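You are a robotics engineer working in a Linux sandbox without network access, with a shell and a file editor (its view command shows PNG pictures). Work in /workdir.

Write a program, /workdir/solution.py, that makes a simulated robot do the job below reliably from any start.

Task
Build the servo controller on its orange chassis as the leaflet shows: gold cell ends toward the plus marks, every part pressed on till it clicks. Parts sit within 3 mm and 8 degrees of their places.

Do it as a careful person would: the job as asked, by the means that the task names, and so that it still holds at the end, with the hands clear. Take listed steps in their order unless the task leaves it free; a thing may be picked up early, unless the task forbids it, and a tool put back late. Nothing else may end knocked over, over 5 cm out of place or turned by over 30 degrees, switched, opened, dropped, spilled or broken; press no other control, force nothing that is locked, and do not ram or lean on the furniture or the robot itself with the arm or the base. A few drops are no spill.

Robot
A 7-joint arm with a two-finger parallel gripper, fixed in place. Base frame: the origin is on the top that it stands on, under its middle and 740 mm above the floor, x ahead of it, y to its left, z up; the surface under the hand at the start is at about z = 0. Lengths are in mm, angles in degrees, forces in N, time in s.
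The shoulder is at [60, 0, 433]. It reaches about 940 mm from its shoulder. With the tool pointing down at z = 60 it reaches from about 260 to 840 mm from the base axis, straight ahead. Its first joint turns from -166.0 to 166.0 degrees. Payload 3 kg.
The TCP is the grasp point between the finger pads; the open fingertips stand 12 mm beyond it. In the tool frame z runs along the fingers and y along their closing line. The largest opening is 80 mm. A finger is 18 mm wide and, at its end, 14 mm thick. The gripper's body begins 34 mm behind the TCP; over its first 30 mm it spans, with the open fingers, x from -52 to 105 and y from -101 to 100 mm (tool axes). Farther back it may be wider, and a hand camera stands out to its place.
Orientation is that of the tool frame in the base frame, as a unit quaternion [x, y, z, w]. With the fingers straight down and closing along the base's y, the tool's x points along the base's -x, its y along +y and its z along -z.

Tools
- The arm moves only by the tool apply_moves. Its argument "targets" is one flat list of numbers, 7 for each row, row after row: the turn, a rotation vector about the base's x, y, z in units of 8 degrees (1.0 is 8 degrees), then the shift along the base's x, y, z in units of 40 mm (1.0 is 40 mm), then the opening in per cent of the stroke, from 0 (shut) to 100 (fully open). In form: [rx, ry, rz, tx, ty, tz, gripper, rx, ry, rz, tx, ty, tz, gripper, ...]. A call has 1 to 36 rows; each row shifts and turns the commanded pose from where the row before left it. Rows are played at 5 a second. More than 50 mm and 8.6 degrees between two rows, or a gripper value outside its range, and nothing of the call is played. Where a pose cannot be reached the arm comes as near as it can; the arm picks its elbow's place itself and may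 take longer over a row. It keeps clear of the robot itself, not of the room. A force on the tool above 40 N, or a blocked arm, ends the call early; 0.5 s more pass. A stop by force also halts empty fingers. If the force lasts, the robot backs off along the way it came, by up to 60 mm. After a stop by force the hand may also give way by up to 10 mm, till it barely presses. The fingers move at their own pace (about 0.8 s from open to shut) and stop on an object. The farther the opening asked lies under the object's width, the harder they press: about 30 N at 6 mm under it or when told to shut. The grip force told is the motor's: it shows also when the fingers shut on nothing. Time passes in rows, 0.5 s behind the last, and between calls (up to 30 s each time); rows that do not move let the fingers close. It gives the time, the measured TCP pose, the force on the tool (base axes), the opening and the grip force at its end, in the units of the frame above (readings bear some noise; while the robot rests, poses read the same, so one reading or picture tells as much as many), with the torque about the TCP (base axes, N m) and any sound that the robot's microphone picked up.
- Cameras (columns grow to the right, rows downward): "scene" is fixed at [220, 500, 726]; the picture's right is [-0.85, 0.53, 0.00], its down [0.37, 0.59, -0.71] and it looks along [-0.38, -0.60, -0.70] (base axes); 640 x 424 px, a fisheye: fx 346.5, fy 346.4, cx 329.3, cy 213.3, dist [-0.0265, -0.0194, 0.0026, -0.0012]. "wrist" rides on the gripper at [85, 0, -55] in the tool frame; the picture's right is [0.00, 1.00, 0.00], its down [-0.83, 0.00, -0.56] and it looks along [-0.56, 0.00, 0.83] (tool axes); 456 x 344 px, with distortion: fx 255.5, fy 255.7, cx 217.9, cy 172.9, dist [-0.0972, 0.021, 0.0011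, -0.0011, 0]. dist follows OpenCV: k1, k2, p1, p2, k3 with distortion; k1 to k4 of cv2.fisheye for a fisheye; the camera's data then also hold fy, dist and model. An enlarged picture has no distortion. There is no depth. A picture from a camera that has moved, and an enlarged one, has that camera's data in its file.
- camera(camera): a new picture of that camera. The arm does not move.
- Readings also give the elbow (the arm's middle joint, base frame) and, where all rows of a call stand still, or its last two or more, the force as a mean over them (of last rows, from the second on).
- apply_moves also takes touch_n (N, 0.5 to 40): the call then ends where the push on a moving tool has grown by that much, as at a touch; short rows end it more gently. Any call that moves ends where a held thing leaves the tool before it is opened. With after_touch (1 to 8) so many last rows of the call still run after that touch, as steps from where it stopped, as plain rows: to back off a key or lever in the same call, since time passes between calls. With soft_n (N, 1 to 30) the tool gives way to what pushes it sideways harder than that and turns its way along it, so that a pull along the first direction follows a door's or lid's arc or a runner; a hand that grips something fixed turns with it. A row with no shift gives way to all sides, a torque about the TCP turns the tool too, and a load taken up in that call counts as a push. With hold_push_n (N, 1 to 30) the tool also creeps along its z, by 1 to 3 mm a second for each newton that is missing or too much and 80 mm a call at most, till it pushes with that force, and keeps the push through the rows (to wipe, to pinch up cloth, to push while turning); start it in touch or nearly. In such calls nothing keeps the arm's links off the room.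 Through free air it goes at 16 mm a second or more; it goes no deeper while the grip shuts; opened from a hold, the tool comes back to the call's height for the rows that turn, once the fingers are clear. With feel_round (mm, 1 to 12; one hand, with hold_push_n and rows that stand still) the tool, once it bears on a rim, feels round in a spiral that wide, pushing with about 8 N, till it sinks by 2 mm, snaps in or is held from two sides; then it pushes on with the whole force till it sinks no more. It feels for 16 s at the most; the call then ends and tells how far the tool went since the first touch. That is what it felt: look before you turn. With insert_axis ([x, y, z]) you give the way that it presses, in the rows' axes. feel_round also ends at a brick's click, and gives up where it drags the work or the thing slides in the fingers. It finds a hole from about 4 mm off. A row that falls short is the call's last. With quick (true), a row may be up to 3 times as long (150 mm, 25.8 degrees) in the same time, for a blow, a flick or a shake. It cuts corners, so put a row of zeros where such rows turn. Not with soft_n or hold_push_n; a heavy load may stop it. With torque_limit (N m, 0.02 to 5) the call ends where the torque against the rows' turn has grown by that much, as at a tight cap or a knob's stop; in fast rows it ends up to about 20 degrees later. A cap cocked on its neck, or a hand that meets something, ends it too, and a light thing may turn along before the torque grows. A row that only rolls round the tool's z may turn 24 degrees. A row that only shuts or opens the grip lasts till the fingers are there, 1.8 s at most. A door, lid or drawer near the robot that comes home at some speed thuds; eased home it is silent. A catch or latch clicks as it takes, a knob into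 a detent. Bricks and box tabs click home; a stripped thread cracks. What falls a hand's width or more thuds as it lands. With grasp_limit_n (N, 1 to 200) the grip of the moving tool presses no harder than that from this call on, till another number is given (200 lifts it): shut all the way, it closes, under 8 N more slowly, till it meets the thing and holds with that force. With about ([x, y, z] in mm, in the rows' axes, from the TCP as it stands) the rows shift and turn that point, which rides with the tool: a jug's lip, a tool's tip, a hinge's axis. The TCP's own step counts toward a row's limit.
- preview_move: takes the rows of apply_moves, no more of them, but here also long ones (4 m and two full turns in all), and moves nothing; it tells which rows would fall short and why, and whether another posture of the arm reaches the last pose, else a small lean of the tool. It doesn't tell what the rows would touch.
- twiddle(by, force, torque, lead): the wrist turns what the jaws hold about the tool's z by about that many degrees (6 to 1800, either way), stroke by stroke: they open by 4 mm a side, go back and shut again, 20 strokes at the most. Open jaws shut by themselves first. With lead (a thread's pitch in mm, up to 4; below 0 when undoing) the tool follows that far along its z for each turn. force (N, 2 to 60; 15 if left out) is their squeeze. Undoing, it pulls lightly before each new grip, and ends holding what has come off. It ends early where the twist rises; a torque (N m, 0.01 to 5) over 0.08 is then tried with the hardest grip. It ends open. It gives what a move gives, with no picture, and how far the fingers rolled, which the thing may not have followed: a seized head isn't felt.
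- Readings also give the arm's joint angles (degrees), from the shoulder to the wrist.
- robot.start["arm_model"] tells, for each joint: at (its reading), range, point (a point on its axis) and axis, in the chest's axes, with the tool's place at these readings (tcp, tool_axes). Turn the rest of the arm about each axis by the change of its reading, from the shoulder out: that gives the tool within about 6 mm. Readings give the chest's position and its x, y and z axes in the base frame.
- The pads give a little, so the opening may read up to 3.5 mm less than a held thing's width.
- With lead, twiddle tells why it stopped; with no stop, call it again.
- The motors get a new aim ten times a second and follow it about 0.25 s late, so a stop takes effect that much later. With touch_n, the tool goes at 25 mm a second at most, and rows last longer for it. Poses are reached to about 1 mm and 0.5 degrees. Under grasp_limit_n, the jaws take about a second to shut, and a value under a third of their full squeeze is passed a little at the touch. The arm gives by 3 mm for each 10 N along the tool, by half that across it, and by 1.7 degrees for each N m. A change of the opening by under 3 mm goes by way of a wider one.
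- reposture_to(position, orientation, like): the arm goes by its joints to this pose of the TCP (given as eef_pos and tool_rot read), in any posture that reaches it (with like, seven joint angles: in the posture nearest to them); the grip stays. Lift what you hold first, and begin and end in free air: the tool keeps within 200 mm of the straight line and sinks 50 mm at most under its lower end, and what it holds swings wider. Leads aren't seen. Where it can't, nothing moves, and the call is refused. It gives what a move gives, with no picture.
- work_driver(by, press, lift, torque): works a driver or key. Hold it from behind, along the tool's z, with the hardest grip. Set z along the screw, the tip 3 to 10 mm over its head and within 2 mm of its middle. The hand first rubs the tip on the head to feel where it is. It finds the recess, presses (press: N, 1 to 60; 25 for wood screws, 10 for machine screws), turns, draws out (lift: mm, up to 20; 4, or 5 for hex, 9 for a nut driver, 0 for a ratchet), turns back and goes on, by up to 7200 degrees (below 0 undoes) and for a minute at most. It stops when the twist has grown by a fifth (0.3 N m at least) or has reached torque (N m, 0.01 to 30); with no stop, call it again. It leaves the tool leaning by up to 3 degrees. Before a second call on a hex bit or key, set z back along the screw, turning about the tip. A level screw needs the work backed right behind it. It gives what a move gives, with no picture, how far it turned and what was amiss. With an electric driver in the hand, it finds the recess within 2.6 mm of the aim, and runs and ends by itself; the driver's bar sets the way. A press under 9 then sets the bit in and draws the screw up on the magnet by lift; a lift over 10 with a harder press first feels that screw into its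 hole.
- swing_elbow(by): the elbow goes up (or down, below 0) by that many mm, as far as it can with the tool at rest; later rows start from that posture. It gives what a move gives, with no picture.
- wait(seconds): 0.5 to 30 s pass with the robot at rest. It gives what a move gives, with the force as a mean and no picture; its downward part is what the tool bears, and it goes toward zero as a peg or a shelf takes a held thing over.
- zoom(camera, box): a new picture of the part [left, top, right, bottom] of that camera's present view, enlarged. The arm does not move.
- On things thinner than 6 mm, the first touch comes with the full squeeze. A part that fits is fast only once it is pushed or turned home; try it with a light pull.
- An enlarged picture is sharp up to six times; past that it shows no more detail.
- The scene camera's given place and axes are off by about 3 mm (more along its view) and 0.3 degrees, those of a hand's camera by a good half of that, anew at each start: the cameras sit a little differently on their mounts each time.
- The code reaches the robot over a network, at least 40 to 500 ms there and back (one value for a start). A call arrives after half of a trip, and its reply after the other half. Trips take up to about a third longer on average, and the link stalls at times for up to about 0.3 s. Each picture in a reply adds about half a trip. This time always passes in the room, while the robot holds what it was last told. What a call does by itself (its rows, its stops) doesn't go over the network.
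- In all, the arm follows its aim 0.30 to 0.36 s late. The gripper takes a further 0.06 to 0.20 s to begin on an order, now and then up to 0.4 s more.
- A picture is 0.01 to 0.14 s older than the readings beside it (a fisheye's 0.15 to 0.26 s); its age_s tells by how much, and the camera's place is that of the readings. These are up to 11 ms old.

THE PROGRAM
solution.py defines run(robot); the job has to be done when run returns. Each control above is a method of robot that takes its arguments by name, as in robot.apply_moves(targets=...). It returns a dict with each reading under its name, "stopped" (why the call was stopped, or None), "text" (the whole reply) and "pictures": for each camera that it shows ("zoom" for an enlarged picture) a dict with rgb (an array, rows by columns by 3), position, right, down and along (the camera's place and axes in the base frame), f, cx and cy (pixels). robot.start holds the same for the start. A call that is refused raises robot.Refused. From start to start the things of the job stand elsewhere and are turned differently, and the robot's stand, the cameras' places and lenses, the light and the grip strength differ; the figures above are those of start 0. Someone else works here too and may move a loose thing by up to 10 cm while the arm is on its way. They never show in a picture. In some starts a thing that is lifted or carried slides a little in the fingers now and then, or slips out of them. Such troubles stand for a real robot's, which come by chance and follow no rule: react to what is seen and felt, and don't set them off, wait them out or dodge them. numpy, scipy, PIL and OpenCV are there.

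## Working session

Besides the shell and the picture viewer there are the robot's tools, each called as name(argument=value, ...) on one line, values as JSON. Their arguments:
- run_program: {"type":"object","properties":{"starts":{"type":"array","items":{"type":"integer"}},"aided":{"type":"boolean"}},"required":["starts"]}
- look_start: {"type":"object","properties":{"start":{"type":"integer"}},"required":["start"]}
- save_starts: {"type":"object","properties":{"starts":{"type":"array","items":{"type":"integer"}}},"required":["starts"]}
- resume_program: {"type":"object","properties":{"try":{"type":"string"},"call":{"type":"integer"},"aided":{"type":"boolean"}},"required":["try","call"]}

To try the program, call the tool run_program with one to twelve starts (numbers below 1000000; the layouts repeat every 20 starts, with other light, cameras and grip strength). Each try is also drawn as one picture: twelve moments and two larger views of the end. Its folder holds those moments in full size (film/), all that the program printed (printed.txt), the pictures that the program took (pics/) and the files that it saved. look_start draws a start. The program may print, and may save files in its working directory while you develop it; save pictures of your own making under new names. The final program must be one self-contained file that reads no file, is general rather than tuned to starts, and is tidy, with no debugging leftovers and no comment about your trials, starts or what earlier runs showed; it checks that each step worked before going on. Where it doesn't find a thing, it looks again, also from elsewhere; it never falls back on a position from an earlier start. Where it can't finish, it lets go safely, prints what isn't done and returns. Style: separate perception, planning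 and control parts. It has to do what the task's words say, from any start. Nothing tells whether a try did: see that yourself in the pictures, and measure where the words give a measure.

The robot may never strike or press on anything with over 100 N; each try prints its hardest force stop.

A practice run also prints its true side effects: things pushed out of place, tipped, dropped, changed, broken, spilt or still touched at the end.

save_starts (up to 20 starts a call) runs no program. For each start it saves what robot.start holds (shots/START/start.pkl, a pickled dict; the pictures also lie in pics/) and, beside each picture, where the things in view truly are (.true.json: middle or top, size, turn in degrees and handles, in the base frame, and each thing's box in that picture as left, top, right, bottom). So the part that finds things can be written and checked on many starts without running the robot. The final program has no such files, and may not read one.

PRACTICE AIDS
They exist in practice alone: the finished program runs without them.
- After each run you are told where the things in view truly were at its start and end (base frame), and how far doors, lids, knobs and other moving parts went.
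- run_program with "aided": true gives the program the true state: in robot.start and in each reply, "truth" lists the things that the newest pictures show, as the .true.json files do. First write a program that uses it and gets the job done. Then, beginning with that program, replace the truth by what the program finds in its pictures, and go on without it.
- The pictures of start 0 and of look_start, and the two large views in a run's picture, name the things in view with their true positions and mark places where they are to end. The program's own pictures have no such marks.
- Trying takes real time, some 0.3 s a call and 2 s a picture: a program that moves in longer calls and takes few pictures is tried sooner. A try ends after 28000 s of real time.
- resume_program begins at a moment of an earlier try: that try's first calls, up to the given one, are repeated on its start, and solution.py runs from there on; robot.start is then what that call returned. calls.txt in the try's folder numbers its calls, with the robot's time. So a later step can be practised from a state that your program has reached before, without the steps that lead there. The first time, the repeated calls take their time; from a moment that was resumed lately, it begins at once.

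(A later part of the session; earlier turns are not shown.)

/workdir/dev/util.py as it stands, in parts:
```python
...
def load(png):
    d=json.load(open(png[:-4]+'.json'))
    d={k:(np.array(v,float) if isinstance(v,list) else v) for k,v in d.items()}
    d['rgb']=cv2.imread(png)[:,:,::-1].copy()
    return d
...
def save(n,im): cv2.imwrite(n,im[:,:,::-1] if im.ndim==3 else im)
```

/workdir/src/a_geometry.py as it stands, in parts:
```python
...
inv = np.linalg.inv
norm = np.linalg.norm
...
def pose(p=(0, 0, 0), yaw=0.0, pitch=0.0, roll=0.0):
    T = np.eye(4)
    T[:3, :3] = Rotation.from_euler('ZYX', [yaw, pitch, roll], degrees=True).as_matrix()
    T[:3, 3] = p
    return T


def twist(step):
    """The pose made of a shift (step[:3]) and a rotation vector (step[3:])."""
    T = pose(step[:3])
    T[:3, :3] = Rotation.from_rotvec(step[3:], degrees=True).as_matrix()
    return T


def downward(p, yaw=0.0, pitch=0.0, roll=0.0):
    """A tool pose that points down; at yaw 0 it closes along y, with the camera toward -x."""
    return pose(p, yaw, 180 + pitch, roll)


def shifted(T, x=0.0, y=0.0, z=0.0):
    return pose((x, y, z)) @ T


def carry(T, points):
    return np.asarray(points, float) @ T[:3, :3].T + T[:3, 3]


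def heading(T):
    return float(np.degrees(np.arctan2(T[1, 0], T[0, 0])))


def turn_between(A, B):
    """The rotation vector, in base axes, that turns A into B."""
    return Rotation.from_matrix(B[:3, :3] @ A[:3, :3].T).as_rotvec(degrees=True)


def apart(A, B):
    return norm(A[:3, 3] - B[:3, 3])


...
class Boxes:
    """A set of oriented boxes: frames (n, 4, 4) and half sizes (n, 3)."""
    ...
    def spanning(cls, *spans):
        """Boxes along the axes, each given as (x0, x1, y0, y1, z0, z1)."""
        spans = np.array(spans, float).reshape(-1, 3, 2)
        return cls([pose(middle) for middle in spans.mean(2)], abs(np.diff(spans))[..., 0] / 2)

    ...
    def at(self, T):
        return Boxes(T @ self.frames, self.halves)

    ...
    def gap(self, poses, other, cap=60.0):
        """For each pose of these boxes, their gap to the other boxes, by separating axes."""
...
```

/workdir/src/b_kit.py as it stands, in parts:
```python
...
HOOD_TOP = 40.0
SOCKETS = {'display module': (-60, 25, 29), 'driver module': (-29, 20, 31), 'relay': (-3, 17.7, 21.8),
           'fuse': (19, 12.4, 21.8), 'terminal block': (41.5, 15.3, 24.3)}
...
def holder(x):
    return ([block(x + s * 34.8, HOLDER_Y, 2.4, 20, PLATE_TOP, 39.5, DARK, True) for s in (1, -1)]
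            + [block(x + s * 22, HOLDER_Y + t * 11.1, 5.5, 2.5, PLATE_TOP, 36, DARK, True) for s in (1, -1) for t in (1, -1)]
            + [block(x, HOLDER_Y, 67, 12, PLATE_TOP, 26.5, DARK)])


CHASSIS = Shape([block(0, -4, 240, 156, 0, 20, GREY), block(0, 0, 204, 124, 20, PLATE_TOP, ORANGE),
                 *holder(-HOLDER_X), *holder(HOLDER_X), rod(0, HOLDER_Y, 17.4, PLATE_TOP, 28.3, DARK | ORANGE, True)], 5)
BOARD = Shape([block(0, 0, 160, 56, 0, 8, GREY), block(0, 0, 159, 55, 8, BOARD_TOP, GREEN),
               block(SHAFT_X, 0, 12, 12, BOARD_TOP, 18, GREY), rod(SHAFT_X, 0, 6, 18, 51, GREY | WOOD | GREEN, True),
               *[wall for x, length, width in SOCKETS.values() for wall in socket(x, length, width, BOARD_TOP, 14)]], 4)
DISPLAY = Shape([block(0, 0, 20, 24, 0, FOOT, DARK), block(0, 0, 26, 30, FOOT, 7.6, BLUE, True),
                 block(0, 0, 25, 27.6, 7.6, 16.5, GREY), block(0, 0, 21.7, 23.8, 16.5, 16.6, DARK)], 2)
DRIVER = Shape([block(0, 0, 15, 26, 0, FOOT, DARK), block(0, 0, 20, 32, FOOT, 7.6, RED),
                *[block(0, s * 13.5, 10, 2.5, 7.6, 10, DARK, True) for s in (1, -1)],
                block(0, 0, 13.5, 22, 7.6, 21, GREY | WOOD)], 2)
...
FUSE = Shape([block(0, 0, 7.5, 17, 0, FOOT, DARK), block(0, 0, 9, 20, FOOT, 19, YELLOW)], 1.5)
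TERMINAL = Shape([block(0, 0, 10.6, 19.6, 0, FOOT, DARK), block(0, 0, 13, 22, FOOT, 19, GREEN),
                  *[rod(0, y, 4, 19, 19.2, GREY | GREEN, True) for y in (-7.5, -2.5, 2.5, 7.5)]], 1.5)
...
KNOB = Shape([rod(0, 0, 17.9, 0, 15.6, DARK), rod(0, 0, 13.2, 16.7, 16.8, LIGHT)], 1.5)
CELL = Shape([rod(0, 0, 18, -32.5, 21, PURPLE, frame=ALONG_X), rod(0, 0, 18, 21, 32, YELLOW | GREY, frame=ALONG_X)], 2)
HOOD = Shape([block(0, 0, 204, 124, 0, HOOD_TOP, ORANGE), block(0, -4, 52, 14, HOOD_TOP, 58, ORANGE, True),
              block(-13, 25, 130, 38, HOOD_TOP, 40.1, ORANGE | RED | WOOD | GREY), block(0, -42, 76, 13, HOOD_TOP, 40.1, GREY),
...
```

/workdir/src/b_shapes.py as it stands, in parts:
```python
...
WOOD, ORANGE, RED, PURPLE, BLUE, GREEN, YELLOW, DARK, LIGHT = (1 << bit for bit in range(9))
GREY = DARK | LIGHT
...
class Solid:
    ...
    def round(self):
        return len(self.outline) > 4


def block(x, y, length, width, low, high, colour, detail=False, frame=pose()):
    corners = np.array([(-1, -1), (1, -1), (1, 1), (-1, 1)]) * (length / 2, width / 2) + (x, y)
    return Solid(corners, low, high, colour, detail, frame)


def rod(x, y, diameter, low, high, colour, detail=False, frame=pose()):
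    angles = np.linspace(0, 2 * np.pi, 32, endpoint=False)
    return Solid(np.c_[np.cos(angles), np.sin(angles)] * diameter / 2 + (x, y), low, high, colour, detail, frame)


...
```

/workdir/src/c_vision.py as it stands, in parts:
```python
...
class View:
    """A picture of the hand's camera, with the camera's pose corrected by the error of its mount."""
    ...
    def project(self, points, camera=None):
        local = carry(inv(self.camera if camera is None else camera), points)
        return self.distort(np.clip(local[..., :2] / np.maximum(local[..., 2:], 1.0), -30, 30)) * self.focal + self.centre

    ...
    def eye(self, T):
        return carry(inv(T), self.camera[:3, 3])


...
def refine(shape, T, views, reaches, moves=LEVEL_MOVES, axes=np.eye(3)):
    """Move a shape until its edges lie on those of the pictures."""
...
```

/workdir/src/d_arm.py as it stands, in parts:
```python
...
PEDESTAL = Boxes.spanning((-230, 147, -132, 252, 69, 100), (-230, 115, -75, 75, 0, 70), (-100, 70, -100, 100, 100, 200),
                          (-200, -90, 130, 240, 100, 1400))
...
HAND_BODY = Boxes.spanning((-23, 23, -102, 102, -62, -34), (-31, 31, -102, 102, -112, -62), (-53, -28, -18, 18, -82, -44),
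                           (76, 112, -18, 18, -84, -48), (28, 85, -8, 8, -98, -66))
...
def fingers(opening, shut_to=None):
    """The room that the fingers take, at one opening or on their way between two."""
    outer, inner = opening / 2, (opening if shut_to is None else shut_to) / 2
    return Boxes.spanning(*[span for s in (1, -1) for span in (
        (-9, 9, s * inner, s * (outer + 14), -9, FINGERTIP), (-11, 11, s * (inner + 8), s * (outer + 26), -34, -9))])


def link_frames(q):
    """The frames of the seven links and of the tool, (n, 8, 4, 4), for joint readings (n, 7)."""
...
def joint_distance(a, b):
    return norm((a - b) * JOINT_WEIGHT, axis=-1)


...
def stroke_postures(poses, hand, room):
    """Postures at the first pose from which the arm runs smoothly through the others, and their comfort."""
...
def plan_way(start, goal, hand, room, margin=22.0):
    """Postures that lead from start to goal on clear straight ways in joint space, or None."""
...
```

View /workdir/dev/m2.png

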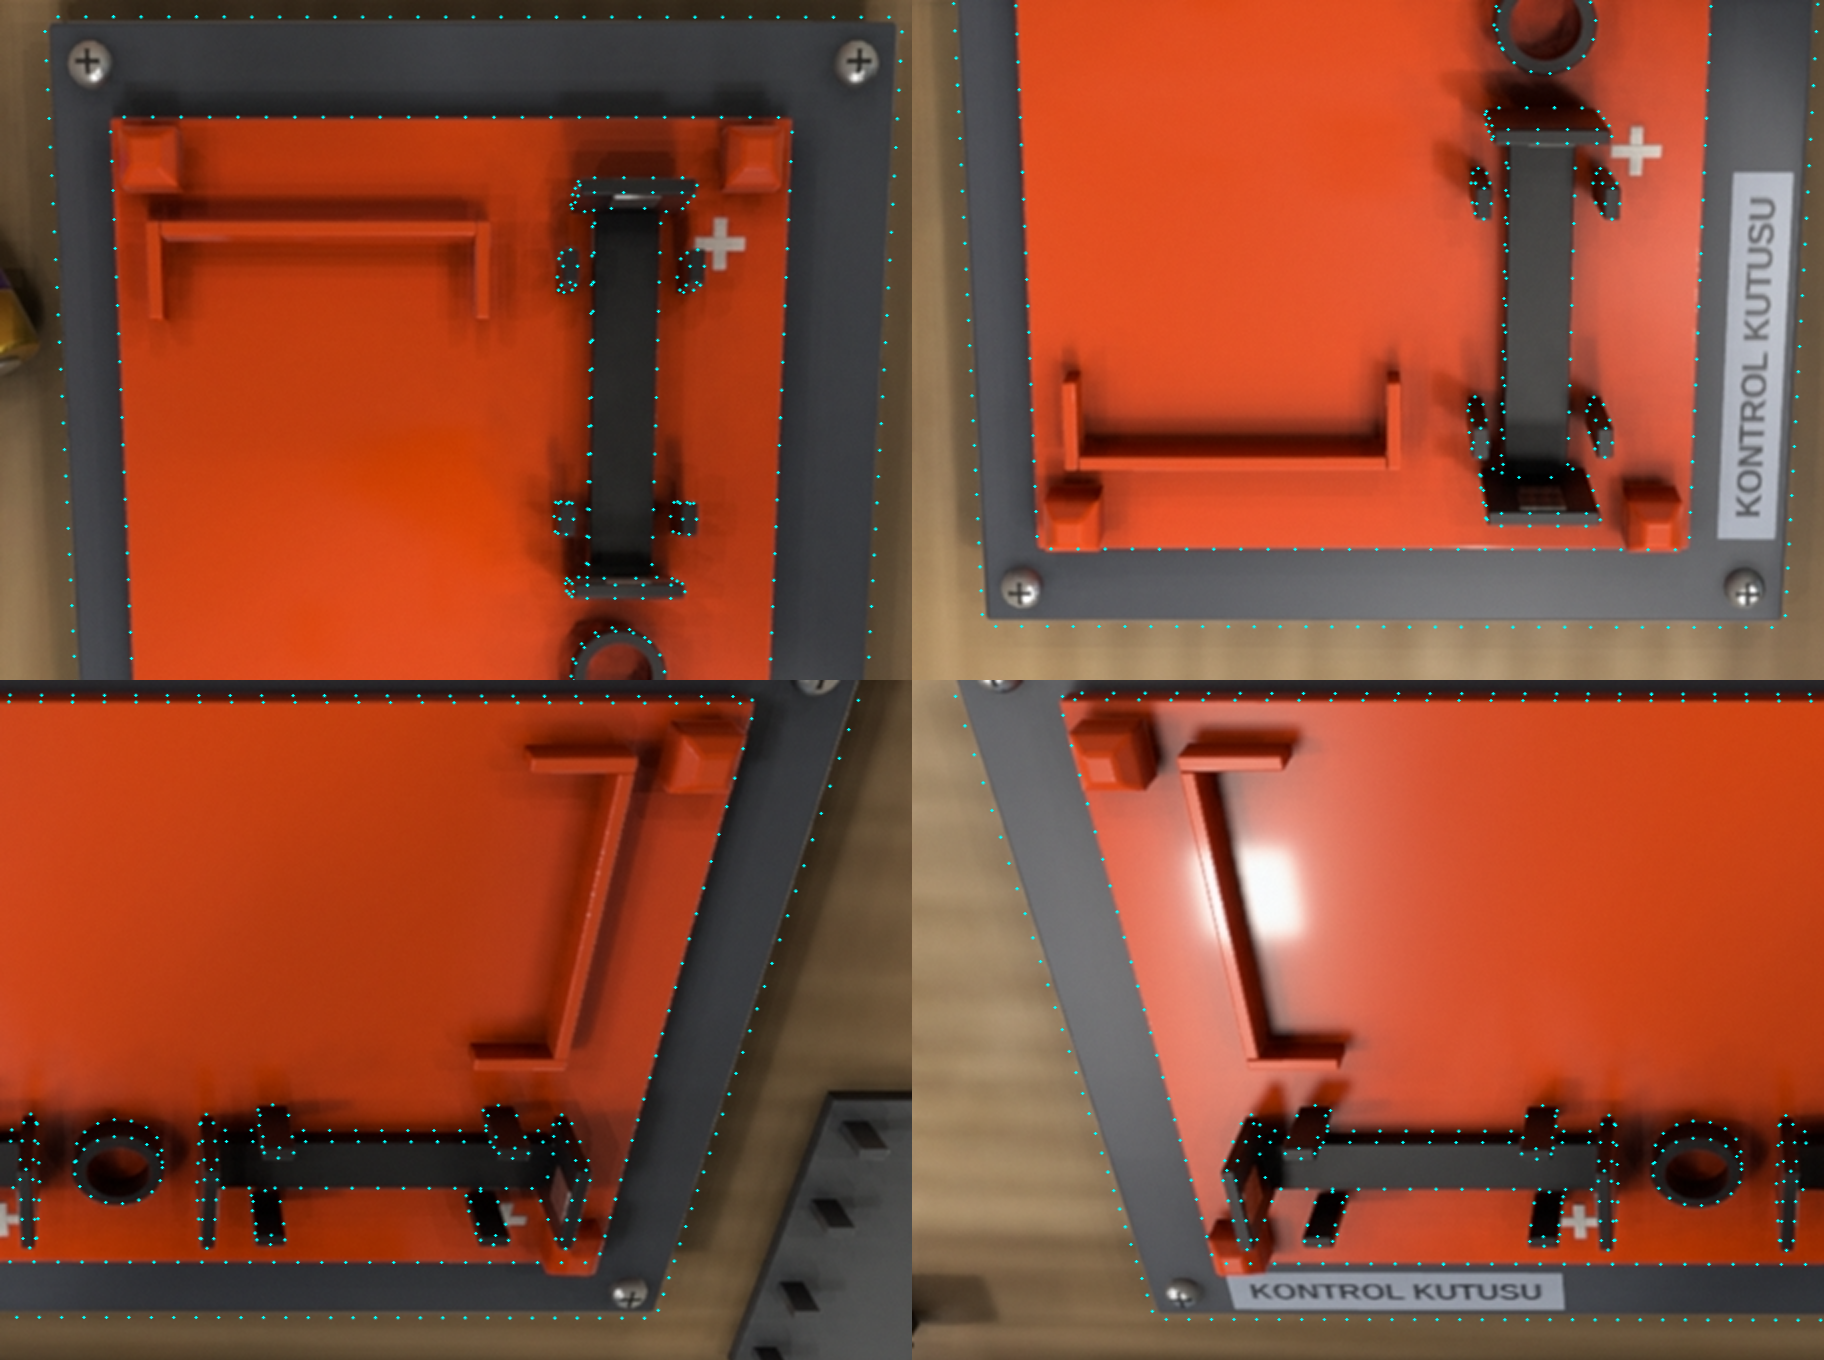

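```bash
cd /workdir; python - <<'E'
s=open('src/b_kit.py').read()
s=s.replace("block(0, -4, 240, 156, 0, 20, GREY)","block(0, -4, 236, 152, 0, 20, GREY)")
s=s.replace("PLATE_TOP, 36, DARK","PLATE_TOP, 36.4, DARK")
s=s.replace("rod(0, 0, 18, -32.5, 21, PURPLE","rod(0, 0, 18, -31.8, 20.6, PURPLE").replace("rod(0, 0, 18, 21, 32, YELLOW","rod(0, 0, 18, 20.6, 31.6, YELLOW")
s=s.replace("block(0, -4, 52, 14, HOOD_TOP","block(0, -4, 53, 14, HOOD_TOP")
open('src/b_kit.py','w').write(s)
E
cat > dev/mech.py <<'E'


class Arm:
    def __init__(self, robot):
        self.robot, self.opening = robot, 80.0
        self.read(robot.start)

    def read(self, reply):
        self.reply = reply
        self.tool = pose(reply['eef_pos'])
        self.tool[:3, :3] = Rotation.from_quat(reply['tool_rot']).as_matrix()
        self.q, self.width = np.array(reply['joint angles']), reply['gripper_width']
        return reply

    def move(self, T=None, opening=None, step=30.0, rest=0, **options):
        T = self.tool if T is None else T
        self.opening = self.opening if opening is None else opening
        shift, turn = T[:3, 3] - self.tool[:3, 3], turn_between(self.tool, T)
        count = int(np.clip(np.ceil(max(norm(shift) / step, norm(turn) / 6)), 1, 36 - rest))
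        grip = float(np.clip(self.opening / 0.8, 0, 100))
        rows = [*turn / 8 / count, *shift / 40 / count, grip] * count + [0, 0, 0, 0, 0, 0, grip] * rest
        return self.read(self.robot.apply_moves(targets=[float(x) for x in rows], **options))

    def settle(self, T):
        for _ in range(3):
            if apart(self.tool, T) < 0.2 and norm(turn_between(self.tool, T)) < 0.25: break
            self.move(T, rest=1)

    def follow(self, way):
        for q in way:
            T = link_frames(q)[0, 7]
            r=self.read(self.robot.reposture_to(position=T[:3, 3].tolist(), orientation=Rotation.from_matrix(T[:3, :3]).as_quat().tolist(), like=q.tolist()))
            if r['stopped'] or abs(q-self.q).max()>8: print('DEV',r['stopped'],q,self.q)


def run(robot):
    np.set_printoptions(suppress=True,precision=2,linewidth=170)
    arm=Arm(robot)
    mount=twist([0.33,0.92,0.37,-0.04,-0.02,0.31])
    C=pose((270.65,-49.47,0),-90.41)
    L=Boxes.spanning((-210,210,0,90,0,297)).at(pose((586,-50,0),-90)@pose((0,-97,0),roll=-27))
    room=L+Boxes.spanning((100,560,-500,500,0,24))+Boxes.spanning((-118,118,-80,72,0,78)).at(C)+Boxes.spanning((-102,102,-62,62,0,58)).at(pose((369,-402,0),153))
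    def say(tag):
        r=arm.reply
        extra={k:v for k,v in r.items() if k not in ('stopped','text','t','eef_pos','tool_rot','wrist_force','ft_torque','gripper_width','grasp_force','joint angles','elbow','truth','pictures','chest position','chest axes')}
        print(' ',tag,carry(inv(C),arm.tool[:3,3]),'F',r['wrist_force'],'M',r['ft_torque'],'w',r['gripper_width'],r['grasp_force'],r['stopped'],extra)
    def go(options,hand):
        best=None
        for k,poses in enumerate(options):
            if hand.gap(np.array(poses),PEDESTAL).min()<12 or hand.gap(np.array(poses),L).min()<5: continue
            q,e=stroke_postures(poses,hand,L)
            if not len(q): continue
            c=joint_distance(q,arm.q)+200*(1-e)
            if best is None or c.min()<best[0]: best=(c.min(),q[c.argmin()],k)
        if best is None: print('no posture'); return None
        way=plan_way(arm.q,best[1],hand,room)
        if way is None: print('no way'); return None
        arm.follow(way); return best[2]
    count=[0]
    def zoom(shape,T,tag):
        v=View(robot.camera(camera='wrist')['pictures']['wrist'],mount)
        u=v.project(carry(T,shape.corners)); lo,hi=u.min(0)-12,u.max(0)+12
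        c,h=(lo+hi)/2,max((hi-lo)[1]/2,(hi-lo)[0]/2/1.326,29); h=min(h,171); h=np.array([h*1.326,h]); c=np.clip(c,h,np.array([456,344])-h)
        p=robot.zoom(camera='wrist',box=[*map(float,c-h),*map(float,c+h)])['pictures']['zoom']
        n=f'e{count[0]:02d}_{tag}';count[0]+=1
        cv2.imwrite(n+'.png',p['rgb'][:,:,::-1]); import json; json.dump({**{k:(x.tolist() if hasattr(x,'tolist') else x) for k,x in p.items() if k!='rgb'},'opening':arm.width,'T':T.tolist(),'tool':arm.tool.tolist()},open(n+'.json','w'))
        return View(p,mount,arm.tool,arm.width)
    B=pose((0,24,23))
    S=lambda n:B@pose((SOCKETS[n][0],0,8))
    jobs=[('board',BOARD,(319,287,-163),B,(0,),0,56,(0,0,1.5)),
          ('display',DISPLAY,(423,185,52),S('display module'),(0,180),0,30,(0,0,8.3)),
          ('driver',DRIVER,(398,69,-120),S('driver module'),(0,180),0,22,(0,0,11)),
          ('fuse',FUSE,(424,128,91),S('fuse'),(0,180),0,20,(0,0,8)),
          ('terminal',TERMINAL,(243,151,152),S('terminal block'),(0,180),0,22,(0,0,8))]
    for name,shape,(x,y,yaw),seat,turns,gy,width,tip in jobs:
        print(name)
        T=pose((x,y,0),yaw); opening=min(width+16,80)
        hand=HAND_BODY+fingers(opening)
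        Gs=[downward(np.add(tip,(0,0,12)),gy+a) for a in (0,180)]
        ok=[G for G in Gs if any(len(stroke_postures([shifted(C@seat@pose(yaw=t)@G,z=h) for h in (70,0)],hand,L)[0]) for t in turns)]
        k=go([[shifted(T@G,z=h) for h in (70,35,0)] for G in ok],hand)
        if k is None: continue
        G=ok[k]; arm.move(opening=opening)
        T=refine(shape,T,[zoom(shape,T,name+'_hover')],[2,1.5,1,.6]); print('  T',T[:3,3],heading(T))
        arm.move(shifted(T@G,z=15)); print('  err',(arm.tool-shifted(T@G,z=15))[:3,3],turn_between(arm.tool,T@G)); arm.settle(shifted(T@G,z=15)); arm.move(T@G,touch_n=4); print('  err',(arm.tool-T@G)[:3,3]); arm.settle(T@G)
        arm.move(opening=0,rest=2); say('shut')
        v=zoom(shape,T,name+'_shut'); T2=refine(shape,T,[v],[1.5,1,.6]); H=inv(arm.tool)@T2; print('  held',H[:3,3],heading(T2)-heading(T))
        arm.move(shifted(arm.tool,z=70)); say('lifted')
        held=hand+Boxes([pose(shape.middle)],[shape.size/2]).at(H)
        opts=[C@seat@pose(yaw=t) for t in turns]
        k=go([[shifted(Q@inv(H),z=h) for h in (75,35,0)] for Q in opts],held)
        if k is None: return
        Q=opts[k]
        arm.move(shifted(Q@inv(H),z=12)); arm.settle(shifted(Q@inv(H),z=12))
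        v=zoom(shape,arm.tool@H,name+'_over'); T3=refine(shape,arm.tool@H,[v],[1.5,1,.6],(0,2,4),arm.tool[:3,:3]); print('  slid',(inv(arm.tool)@T3-H)[:3,3],turn_between(arm.tool@H,T3))
        print('  seat z',(Q@inv(H))[2,3]); say('over')
        arm.move(shifted(Q@inv(H),z=-3),step=2,touch_n=3); say('touch')
        for i in range(9):
            r=arm.move(shifted(arm.tool,z=-1.2),rest=2); say('push')
            if 'click' in r['text'] and name=='board': print(r['text'])
            if r['stopped'] or r['wrist_force'][2]>28: break
        arm.move(shifted(arm.tool,z=.5),opening=width+5,rest=2); say('open')
        arm.move(shifted(arm.tool,z=70))
        v=zoom(shape,Q,name+'_done'); Q2=refine(shape,Q,[v],[2,1.5,1,.6],(0,1,2,5)); print('  ends',(inv(C)@Q2)[:3,3],heading(inv(C)@Q2))
E
cat src/a_geometry.py src/b_shapes.py src/b_kit.py src/c_vision.py src/d_arm.py dev/mech.py > solution.py
```

```text
(no output)
```

run_program(starts=[0], aided=true)

```text
start 0: the program crashed; ended at 65 s after 56 calls; force stops 1, the hardest at 40 N; side effects: ctl driver is still touched; picture: runs/012_start0/film.png
truly, at the start (base frame, mm): main board middle [319.0, 287.0, 26.0], turned -163.0 degrees; display module middle [423.0, 185.0, 9.0], turned 52.0 degrees; driver module middle [398.0, 69.0, 11.0], turned -120.0 degrees; relay middle [172.0, 147.0, 11.0], turned -2.0 degrees; fuse middle [424.0, 128.0, 10.0], turned 91.0 degrees; terminal block middle [243.0, 151.0, 10.0], turned 152.0 degrees; lithium cell middle [397.0, 7.0, 9.0], turned -137.0 degrees; lithium cell middle [374.0, -137.0, 9.0], turned 117.0 degrees; controller hood middle [369.0, -402.0, 29.0], turned 153.0 degrees; servo controller leaflet middle [586.0, -50.0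, 133.0], turned -90.0 degrees; cell rest middle [195.0, -230.0, 7.0], turned -90.0 degrees
truly, at the end (base frame, mm): main board middle [294.0, -50.0, 49.0], turned -90.0 degrees; display module middle [423.0, 185.0, 9.0], turned 52.0 degrees; driver module middle [399.0, 69.0, 80.0], turned -121.0 degrees; relay middle [172.0, 147.0, 11.0], turned -2.0 degrees; fuse middle [424.0, 128.0, 10.0], turned 91.0 degrees; terminal block middle [243.0, 151.0, 10.0], turned 152.0 degrees; lithium cell middle [397.0, 7.0, 9.0], turned -137.0 degrees; lithium cell middle [374.0, -137.0, 9.0], turned 117.0 degrees; controller hood middle [369.0, -402.0, 29.0], turned 153.0 degrees; servo controller leaflet middle [586.0, -50.0, 133.0], turned -90.0 degrees; joint servo middle [282.0, 380.0, 16.0], turned 96.0 degrees; thumb nut middle [200.0, 365.0, 7.0], turned -90.0 degrees; counterweight middle [365.0, 425.0, 7.0], turned -90.0 degrees; cell rest middle [195.0, -230.0, 7.0], turned -90.0 degrees; joint servo middle [278.0, 445.0, 16.0], turned -84.0 degrees; index pin middle [195.0, 435.0, 33.0], turned -90.0 degrees
truly, parts that move: lower arm link turns from -20 (shut) to 40 (open) degrees: 25 at the start, 25 to 25 on the way, 25 at the end; arm turret turns from -135 (shut) to 45 (open) degrees: -90 at the start, -90 to -90 on the way, -90 at the end
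1] w 55.2 29.6 None {'mean force': [-2.21, 3.31, 12.72], "joints allow a turn about the tool's z of": [150.0, -260.0]}
  push [-1.14 23.34 35.5 ] F [-3.4, 3.1, 16.1] M [-0.21, 0.06, 0.03] w 55.2 30.0 None {'mean force': [-1.92, 3.17, 15.61], "joints allow a turn about the tool's z of": [150.0, -260.0]}
  open [ 0.36 24.05 35.3 ] F [-0.2, -0.4, 0.1] M [-0.01, -0.03, 0.04] w 61.2 0.0 stopped in row 1: the force on the tool passed its limit at 40 N (the readings are from after the stop); the commanded pose is now the measured one {"joints allow a turn about the tool's z of": [160.0, -260.0], 'stops so far': '1, the hardest at 40 N', 'stopped in row 1': 'the force on the tool passed its limit at 40 N (the readings are from after the stop); the commanded pose is now the measured one'}
  ends [ 0.24 24.08 22.21] -0.05190395183726873
display
no posture
driver
  T [398.9   69.12   0.  ] -120.51629432867192
  err [ 0.3  -0.12 -0.1 ] [ 0.31 -0.09 -0.11]
  err [-0.3  -0.52 -0.5 ]
  shut [-118.68  127.3    23.1 ] F [0.2, -0.7, -0.1] M [-0.01, 0.01, -0.02] w 21.1 29.4 None {'mean force': [-0.11, 0.01, 0.16], "joints allow a turn about the tool's z of": [90.0, -320.0], 'stops so far': '1, the hardest at 40 N'}
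  held [-1.01 -0.29 23.1 ] -0.49125408440849583
  lifted [-119.49  127.6    93.  ] F [1.2, -0.1, -0.4] M [-0.01, 0.0, 0.0] w 21.1 29.9 None {"joints allow a turn about the tool's z of": [220.0, -220.0], 'stops so far': '1, the hardest at 40 N'}
Traceback (most recent call last):
  File "solution.py", line 687, in run
    k=go([[shifted(Q@inv(H),z=h) for h in (75,35,0)] for Q in opts],held)
  File "solution.py", line 654, in go
    arm.follow(way); return best[2]
    ~~~~~~~~~~^^^^^
  File "solution.py", line 628, in follow
    r=self.read(self.robot.reposture_to(position=T[:3, 3].tolist(), orientation=Rotation.from_matrix(T[:3, :3]).as_quat().tolist(), like=q.tolist()))
                ~~~~~~~~~~~~~~~~~~~~~~~^^^^^^^^^^^^^^^^^^^^^^^^^^^^^^^^^^^^^^^^^^^^^^^^^^^^^^^^^^^^^^^^^^^^^^^^^^^^^^^^^^^^^^^^^^^^^^^^^^^^^^^^^^^^^
Refused: it found no way there; nothing moved
```

```bash
cd /workdir; head -30 runs/012_start0/printed.txt | cut -c1-230; sed -n 8,40p runs/012_start0/calls.txt | cut -c1-200; tail -3 runs/012_start0/calls.txt | cut -c1-400
```

```text
board
  T [320.51 287.23   0.  ] -163.20506797995515
  err [ 0.19 -0.23  0.  ] [ 0.   -0.    0.24]
  err [ 0.39  0.17 -0.7 ]
  shut [-336.62   47.44   12.6 ] F [-0.8, -0.1, 0.6] M [0.01, -0.12, 0.02] w 55.2 29.8 None {'mean force': [0.2, 0.02, 0.28], "joints allow a turn about the tool's z of": [150.0, -310.0]}
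  held [ 0.07 -0.05 12.6 ] -0.4536227074368071
  lifted [-336.81   46.44   82.4 ] F [0.7, -0.5, 0.1] M [0.04, 0.01, -0.01] w 55.2 30.0 None {"joints allow a turn about the tool's z of": [140.0, -300.0]}
  slid [ 0.5   0.   -0.95] [-0.69 -0.   -0.  ]
  seat z 35.60000000000001
  over [ 0.46 23.35 47.5 ] F [-1.2, 0.2, 0.2] M [-0.01, 0.01, 0.02] w 55.2 30.0 None {"joints allow a turn about the tool's z of": [160.0, -260.0]}
  touch [-0.44 23.65 40.4 ] F [-0.9, 0.7, -0.5] M [-0.03, 0.01, 0.01] w 55.2 29.3 stopped in row 6: the force on the tool changed by as much as was asked; the commanded pose now lies on the row's line, as far along as the tool got
  push [-0.34 23.65 40.4 ] F [-1.1, 0.8, -1.3] M [-0.03, -0.02, 0.02] w 55.2 30.2 None {'mean force': [-0.64, 0.55, -0.93], "joints allow a turn about the tool's z of": [160.0, -260.0]}
  push [-0.64 23.65 39.9 ] F [-0.2, 1.5, 0.7] M [-0.19, 0.01, -0.04] w 55.2 29.6 None {'mean force': [0.13, 1.03, 1.89], "joints allow a turn about the tool's z of": [160.0, -260.0]}
  push [-0.54 23.55 37.5 ] F [-0.6, 1.2, -1.3] M [-0.01, 0.01, 0.04] w 55.2 29.9 None {'mean force': [-0.13, 0.51, -0.89], "joints allow a turn about the tool's z of": [160.0, -260.0]}
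  push [-0.84 23.64 36.6 ] F [-2.9, 2.2, 1.0] M [0.05, 0.03, 0.01] w 55.2 29.7 None {'mean force': [-2.45, 1.51, 0.96], "joints allow a turn about the tool's z of": [150.0, -260.0]}
  push [-1.24 23.34 35.8 ] F [-0.2, 2.0, 1.8] M [0.29, 0.03, 0.0] w 55.2 29.6 None {'mean force': [-2.0, 0.92, 3.26], "joints allow a turn about the tool's z of": [150.0, -260.0], 'heard': 'snap'}
  push [-1.14 23.34 35.7 ] F [-6.0, 0.9, 8.7] M [-0.27, 0.04, 0.02] w 55.2 30.1 None {'mean force': [-3.71, 1.15, 6.44], "joints allow a turn about the tool's z of": [150.0, -260.0]}
  push [-1.24 23.34 35.7 ] F [-3.5, 2.1, 8.7] M [0.3, 0.0, 0.01] w 55.2 29.8 None {'mean force': [-4.05, 1.02, 9.62], "joints allow a turn about the tool's z of": [150.0, -260.0]}
  push [-1.14 23.34 35.6 ] F [-2.2, 3.2, 8.0] M [0.25, 0.17, -0.21] w 55.2 29.6 None {'mean force': [-2.21, 3.31, 12.72], "joints allow a turn about the tool's z of": [150.0, -260.0]}
  push [-1.14 23.34 35.5 ] F [-3.4, 3.1, 16.1] M [-0.21, 0.06, 0.03] w 55.2 30.0 None {'mean force': [-1.92, 3.17, 15.61], "joints allow a turn about the tool's z of": [150.0, -260.0]}
  open [ 0.36 24.05 35.3 ] F [-0.2, -0.4, 0.1] M [-0.01, -0.03, 0.04] w 61.2 0.0 stopped in row 1: the force on the tool passed its limit at 40 N (the readings are from after the stop); the commanded pose is now the measured one {
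  ends [ 0.24 24.08 22.21] -0.05190395183726873
display
no posture
driver
  T [398.9   69.12   0.  ] -120.51629432867192
  err [ 0.3  -0.12 -0.1 ] [ 0.31 -0.09 -0.11]
  err [-0.3  -0.52 -0.5 ]
  shut [-118.68  127.3    23.1 ] F [0.2, -0.7, -0.1] M [-0.01, 0.01, -0.02] w 21.1 29.4 None {'mean force': [-0.11, 0.01, 0.16], "joints allow a turn about the tool's z of": [90.0, -320.0], 'stops so far': '1, the hardest at 40 N'
  held [-1.01 -0.29 23.1 ] -0.49125408440849583
8 9.0 s apply_moves
9 10.3 s apply_moves
10 11.4 s apply_moves
11 12.5 s apply_moves
12 13.6 s apply_moves
13 15.3 s apply_moves
14 15.4 s camera
15 15.6 s zoom
16 17.2 s apply_moves
17 19.8 s reposture_to
18 22.9 s reposture_to
19 24.2 s apply_moves
20 25.3 s apply_moves
21 26.4 s apply_moves
22 27.5 s apply_moves
23 27.6 s camera
24 27.7 s zoom
25 29.8 s apply_moves
26 31.1 s apply_moves
27 32.3 s apply_moves
28 33.6 s apply_moves
29 34.9 s apply_moves
30 36.2 s apply_moves
31 37.5 s apply_moves
32 38.8 s apply_moves
33 40.1 s apply_moves
34 41.4 s apply_moves
35 43.3 s apply_moves
36 44.6 s apply_moves
37 44.7 s camera
38 44.9 s zoom
39 48.5 s reposture_to
40 49.8 s reposture_to
53 62.1 s camera
54 62.3 s zoom
55 63.7 s apply_moves
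```

```bash
cd /workdir; python - <<'E'
s=open('dev/mech.py').read()
a=s.index('    B=pose((0,24,23))')
open('dev/mech2.py','w').write(s[:a]+'''
    hand=HAND_BODY+fingers(40)
    for G in (C@downward((-29,24,110),0),C@downward((52,-32,110),90),downward((400,-200,110),30)):
        go([[G],[G@pose(yaw=180)]],hand)
        T0=arm.tool.copy(); print(arm.q)
        def step(d,rest=0,n=1,**o):
            r=arm.read(robot.apply_moves(targets=[0,0,0,*[float(x)/40/n for x in d],100]*n+[0,0,0,0,0,0,100]*rest,**o))
            return arm.tool[:3,3]-T0[:3,3]
        print('rest',step((0,0,0)),step((0,0,0),3))
        for ax in np.eye(3):
            print('ax',ax,' '.join(str(step(ax*.4*s).round(1)) for s in (1,1,1,1,1,-1,-1,-1,-1,-1)))
        print('down',' '.join(str(step((0,0,-4)).round(1)) for s in range(6)))
        print('up',step((0,0,24)),'down',step((0,0,-24),n=8),'up',step((0,0,24)),'touch',step((0,0,-24),n=8,touch_n=5),turn_between(T0,arm.tool),arm.q)
''')
E
cat src/a_geometry.py src/b_shapes.py src/b_kit.py src/c_vision.py src/d_arm.py dev/mech2.py > solution.py
```

```text
(no output)
```

run_program(starts=[0], aided=true)

```text
start 0: the program ran to its end; ended at 135 s after 130 calls; force stops 0; side effects: none; picture: runs/013_start0/film.png
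truly, at the start (base frame, mm): main board middle [319.0, 287.0, 26.0], turned -163.0 degrees; display module middle [423.0, 185.0, 9.0], turned 52.0 degrees; driver module middle [398.0, 69.0, 11.0], turned -120.0 degrees; relay middle [172.0, 147.0, 11.0], turned -2.0 degrees; fuse middle [424.0, 128.0, 10.0], turned 91.0 degrees; terminal block middle [243.0, 151.0, 10.0], turned 152.0 degrees; lithium cell middle [397.0, 7.0, 9.0], turned -137.0 degrees; lithium cell middle [374.0, -137.0, 9.0], turned 117.0 degrees; controller hood middle [369.0, -402.0, 29.0], turned 153.0 degrees; servo controller leaflet middle [586.0, -50.0, 133.0], turned -90.0 degrees; cell rest middle [195.0, -230.0, 7.0], turned -90.0 degrees
truly, at the end (base frame, mm): main board middle [319.0, 287.0, 26.0], turned -163.0 degrees; display module middle [423.0, 185.0, 9.0], turned 52.0 degrees; driver module middle [398.0, 69.0, 11.0], turned -120.0 degrees; relay middle [172.0, 147.0, 11.0], turned -2.0 degrees; fuse middle [424.0, 128.0, 10.0], turned 91.0 degrees; terminal block middle [243.0, 151.0, 10.0], turned 152.0 degrees; buzzer middle [340.0, -200.0, 9.0], turned -177.0 degrees; lithium cell middle [397.0, 7.0, 9.0], turned -137.0 degrees; lithium cell middle [374.0, -137.0, 9.0], turned 117.0 degrees; controller hood middle [369.0, -402.0, 29.0], turned 153.0 degrees; cell rest middle [195.0, -230.0, 7.0], turned -90.0 degrees; servo controller leaflet middle [586.0, -50.0, 133.0], turned -90.0 degrees
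-0.1] [ 1.5  0.  -0.1] [ 1.4  0.  -0.1] [ 1.4  0.  -0.1] [ 1.4  0.  -0.1] [ 1.4  0.  -0.1] [0.5 0.6 0. ] [0.6 0.6 0. ] [-0.8  0.6  0. ]
ax [0. 1. 0.] [-0.8  0.5  0. ] [-0.1  1.3 -0.2] [-0.1  1.3 -0.2] [ 0.6  2.3 -0.3] [-0.5  2.8 -0.3] [ 0.2  2.3 -0.3] [ 0.2  2.3 -0.3] [-0.4  1.1 -0.2] [-0.4  1.1 -0.2] [-0.3  1.1 -0.2]
ax [0. 0. 1.] [-0.9  0.6 -0.4] [ 0.2 -0.1  0.7] [ 0.3 -0.1  0.7] [-0.9  0.6  1.7] [-0.9  0.5  1.7] [-0.9  0.5  1.7] [ 0.  -0.3  0.6] [ 0.  -0.2  0.6] [ 0.  -0.2  0.6] [ 0.2  0.1 -0.4]
down [ 0.2 -0.2 -3.7] [ 0.2  0.2 -8. ] [  0.3   0.1 -12.2] [  0.7   0.1 -16.3] [  0.2   0.4 -19.8] [  0.3   0.2 -23.9]
up [0.  0.4 0.5] down [ -0.1   0.2 -23.7] up [-0.5  0.5  0.2] touch [ -0.2   0.5 -23.5] [0. 0. 0.] [ -30.3   26.2    7.4  156.5 -128.9    4.4   15.9]
[ -40.6   20.7   -1.3  158.6 -149.8   -0.9  -71.8]
rest [0.1 0.  0.1] [0.1 0.  0.1]
ax [1. 0. 0.] [0.1 0.  0.1] [0.1 0.  0.1] [ 1.4  0.4 -0.1] [ 1.4  0.3 -0.1] [ 1.4  0.3 -0.1] [ 1.4  0.3 -0.1] [ 1.4  0.3 -0.1] [ 0.   0.1 -0.3] [ 0.   0.1 -0.3] [ 0.   0.1 -0.3]
ax [0. 1. 0.] [ 0.   0.1 -0.3] [ 0.   0.1 -0.3] [ 0.3  0.8 -0.1] [-0.1  1.5 -0.3] [ 0.4  2.4 -0.2] [-0.1  1.4 -0.2] [-0.1  1.4 -0.2] [-0.1  1.4 -0.2] [ 0.4  0.8 -0.4] [ 0.1  0.1 -0.2]
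ax [0. 0. 1.] [ 0.1 -0.1  0.6] [ 0.1 -0.1  0.5] [ 0.1 -0.1  0.5] [0.1 0.  1.4] [ 0.1 -0.1  1.4] [ 0.1 -0.1  1.4] [ 0.1 -0.1  1.4] [ 0.1 -0.1  0.7] [0.1 0.  0.7] [-0.2 -0.1 -0.4]
down [ 0.2  0.2 -4.2] [ 0.4  0.  -8.2] [  0.4   0.3 -11.6] [  0.6   0.  -16. ] [  0.5  -0.1 -19.5] [  0.   -1.1 -23.6]
up [-0.2 -0.3 -0.3] down [  0.4  -0.2 -24. ] up [-0.1  0.3 -0.1] touch [  0.   -0.1 -23.7] [ 0.    0.   -0.11] [ -47.4   26.     4.2  157.1 -148.8    3.6  -74.5]
[-71.5  28.   28.7 147.9 -61.5  14.9 -15.1]
rest [-0.1  0.1  0.1] [-0.1  0.1  0.1]
ax [1. 0. 0.] [ 1.6  0.5 -0.1] [1.6 0.5 0. ] [1.6 0.5 0. ] [1.6 0.5 0. ] [2.4 0.1 0.2] [2.4 0.  0.3] [1.7 0.7 0.1] [1.7 0.7 0.1] [1.6 0.7 0.1] [1.  1.1 0. ]
ax [0. 1. 0.] [1.  1.1 0. ] [1.  1.1 0. ] [1.  1.1 0. ] [0.5 2.4 0.1] [0.5 2.4 0.1] [0.5 2.4 0.1] [-0.4  1.5  1. ] [0.7 1.  1. ] [0.7 1.1 1. ] [0.1 0.1 0.9]
ax [0. 0. 1.] [0.1 0.1 0.9] [0.1 0.1 0.9] [0.1 0.  2.2] [0.7 1.2 1.8] [0.7 1.1 1.8] [0.7 1.1 1.8] [0.7 1.1 1.8] [0.7 0.8 0.8] [0.2 0.3 0.7] [0.2 0.3 0.7]
down [ 0.   0.2 -3.4] [ 0.1  0.5 -7.6] [ -0.2  -0.1 -10.8] [  0.3   0.2 -15.3] [ -0.1  -0.1 -19.6] [  0.5   0.5 -23.8]
up [0.6 0.5 0.1] down [  0.5   0.4 -23.4] up [ 0.6  0.5 -0.4] touch [ -0.1   0.3 -23.8] [-0.    0.   -0.22] [-65.3  31.8  21.9 145.2 -66.7  12.4 -10.1]
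```

```bash
cd /workdir/dev; ls ../runs/012_start0/*.png; python - <<'E'
from lib import *
ims=[cv2.resize(load(p)['rgb'],(608,458)) for p in sorted(glob.glob('../runs/012_start0/e*.png'))]
save('m.png',np.vstack([np.hstack(ims[i:i+3]) for i in (0,3)]))
E
```

```text
../runs/012_start0/e00_board_hover.png
../runs/012_start0/e01_board_shut.png
../runs/012_start0/e02_board_over.png
../runs/012_start0/e03_board_done.png
../runs/012_start0/e04_driver_hover.png
../runs/012_start0/e05_driver_shut.png
../runs/012_start0/film.png
```

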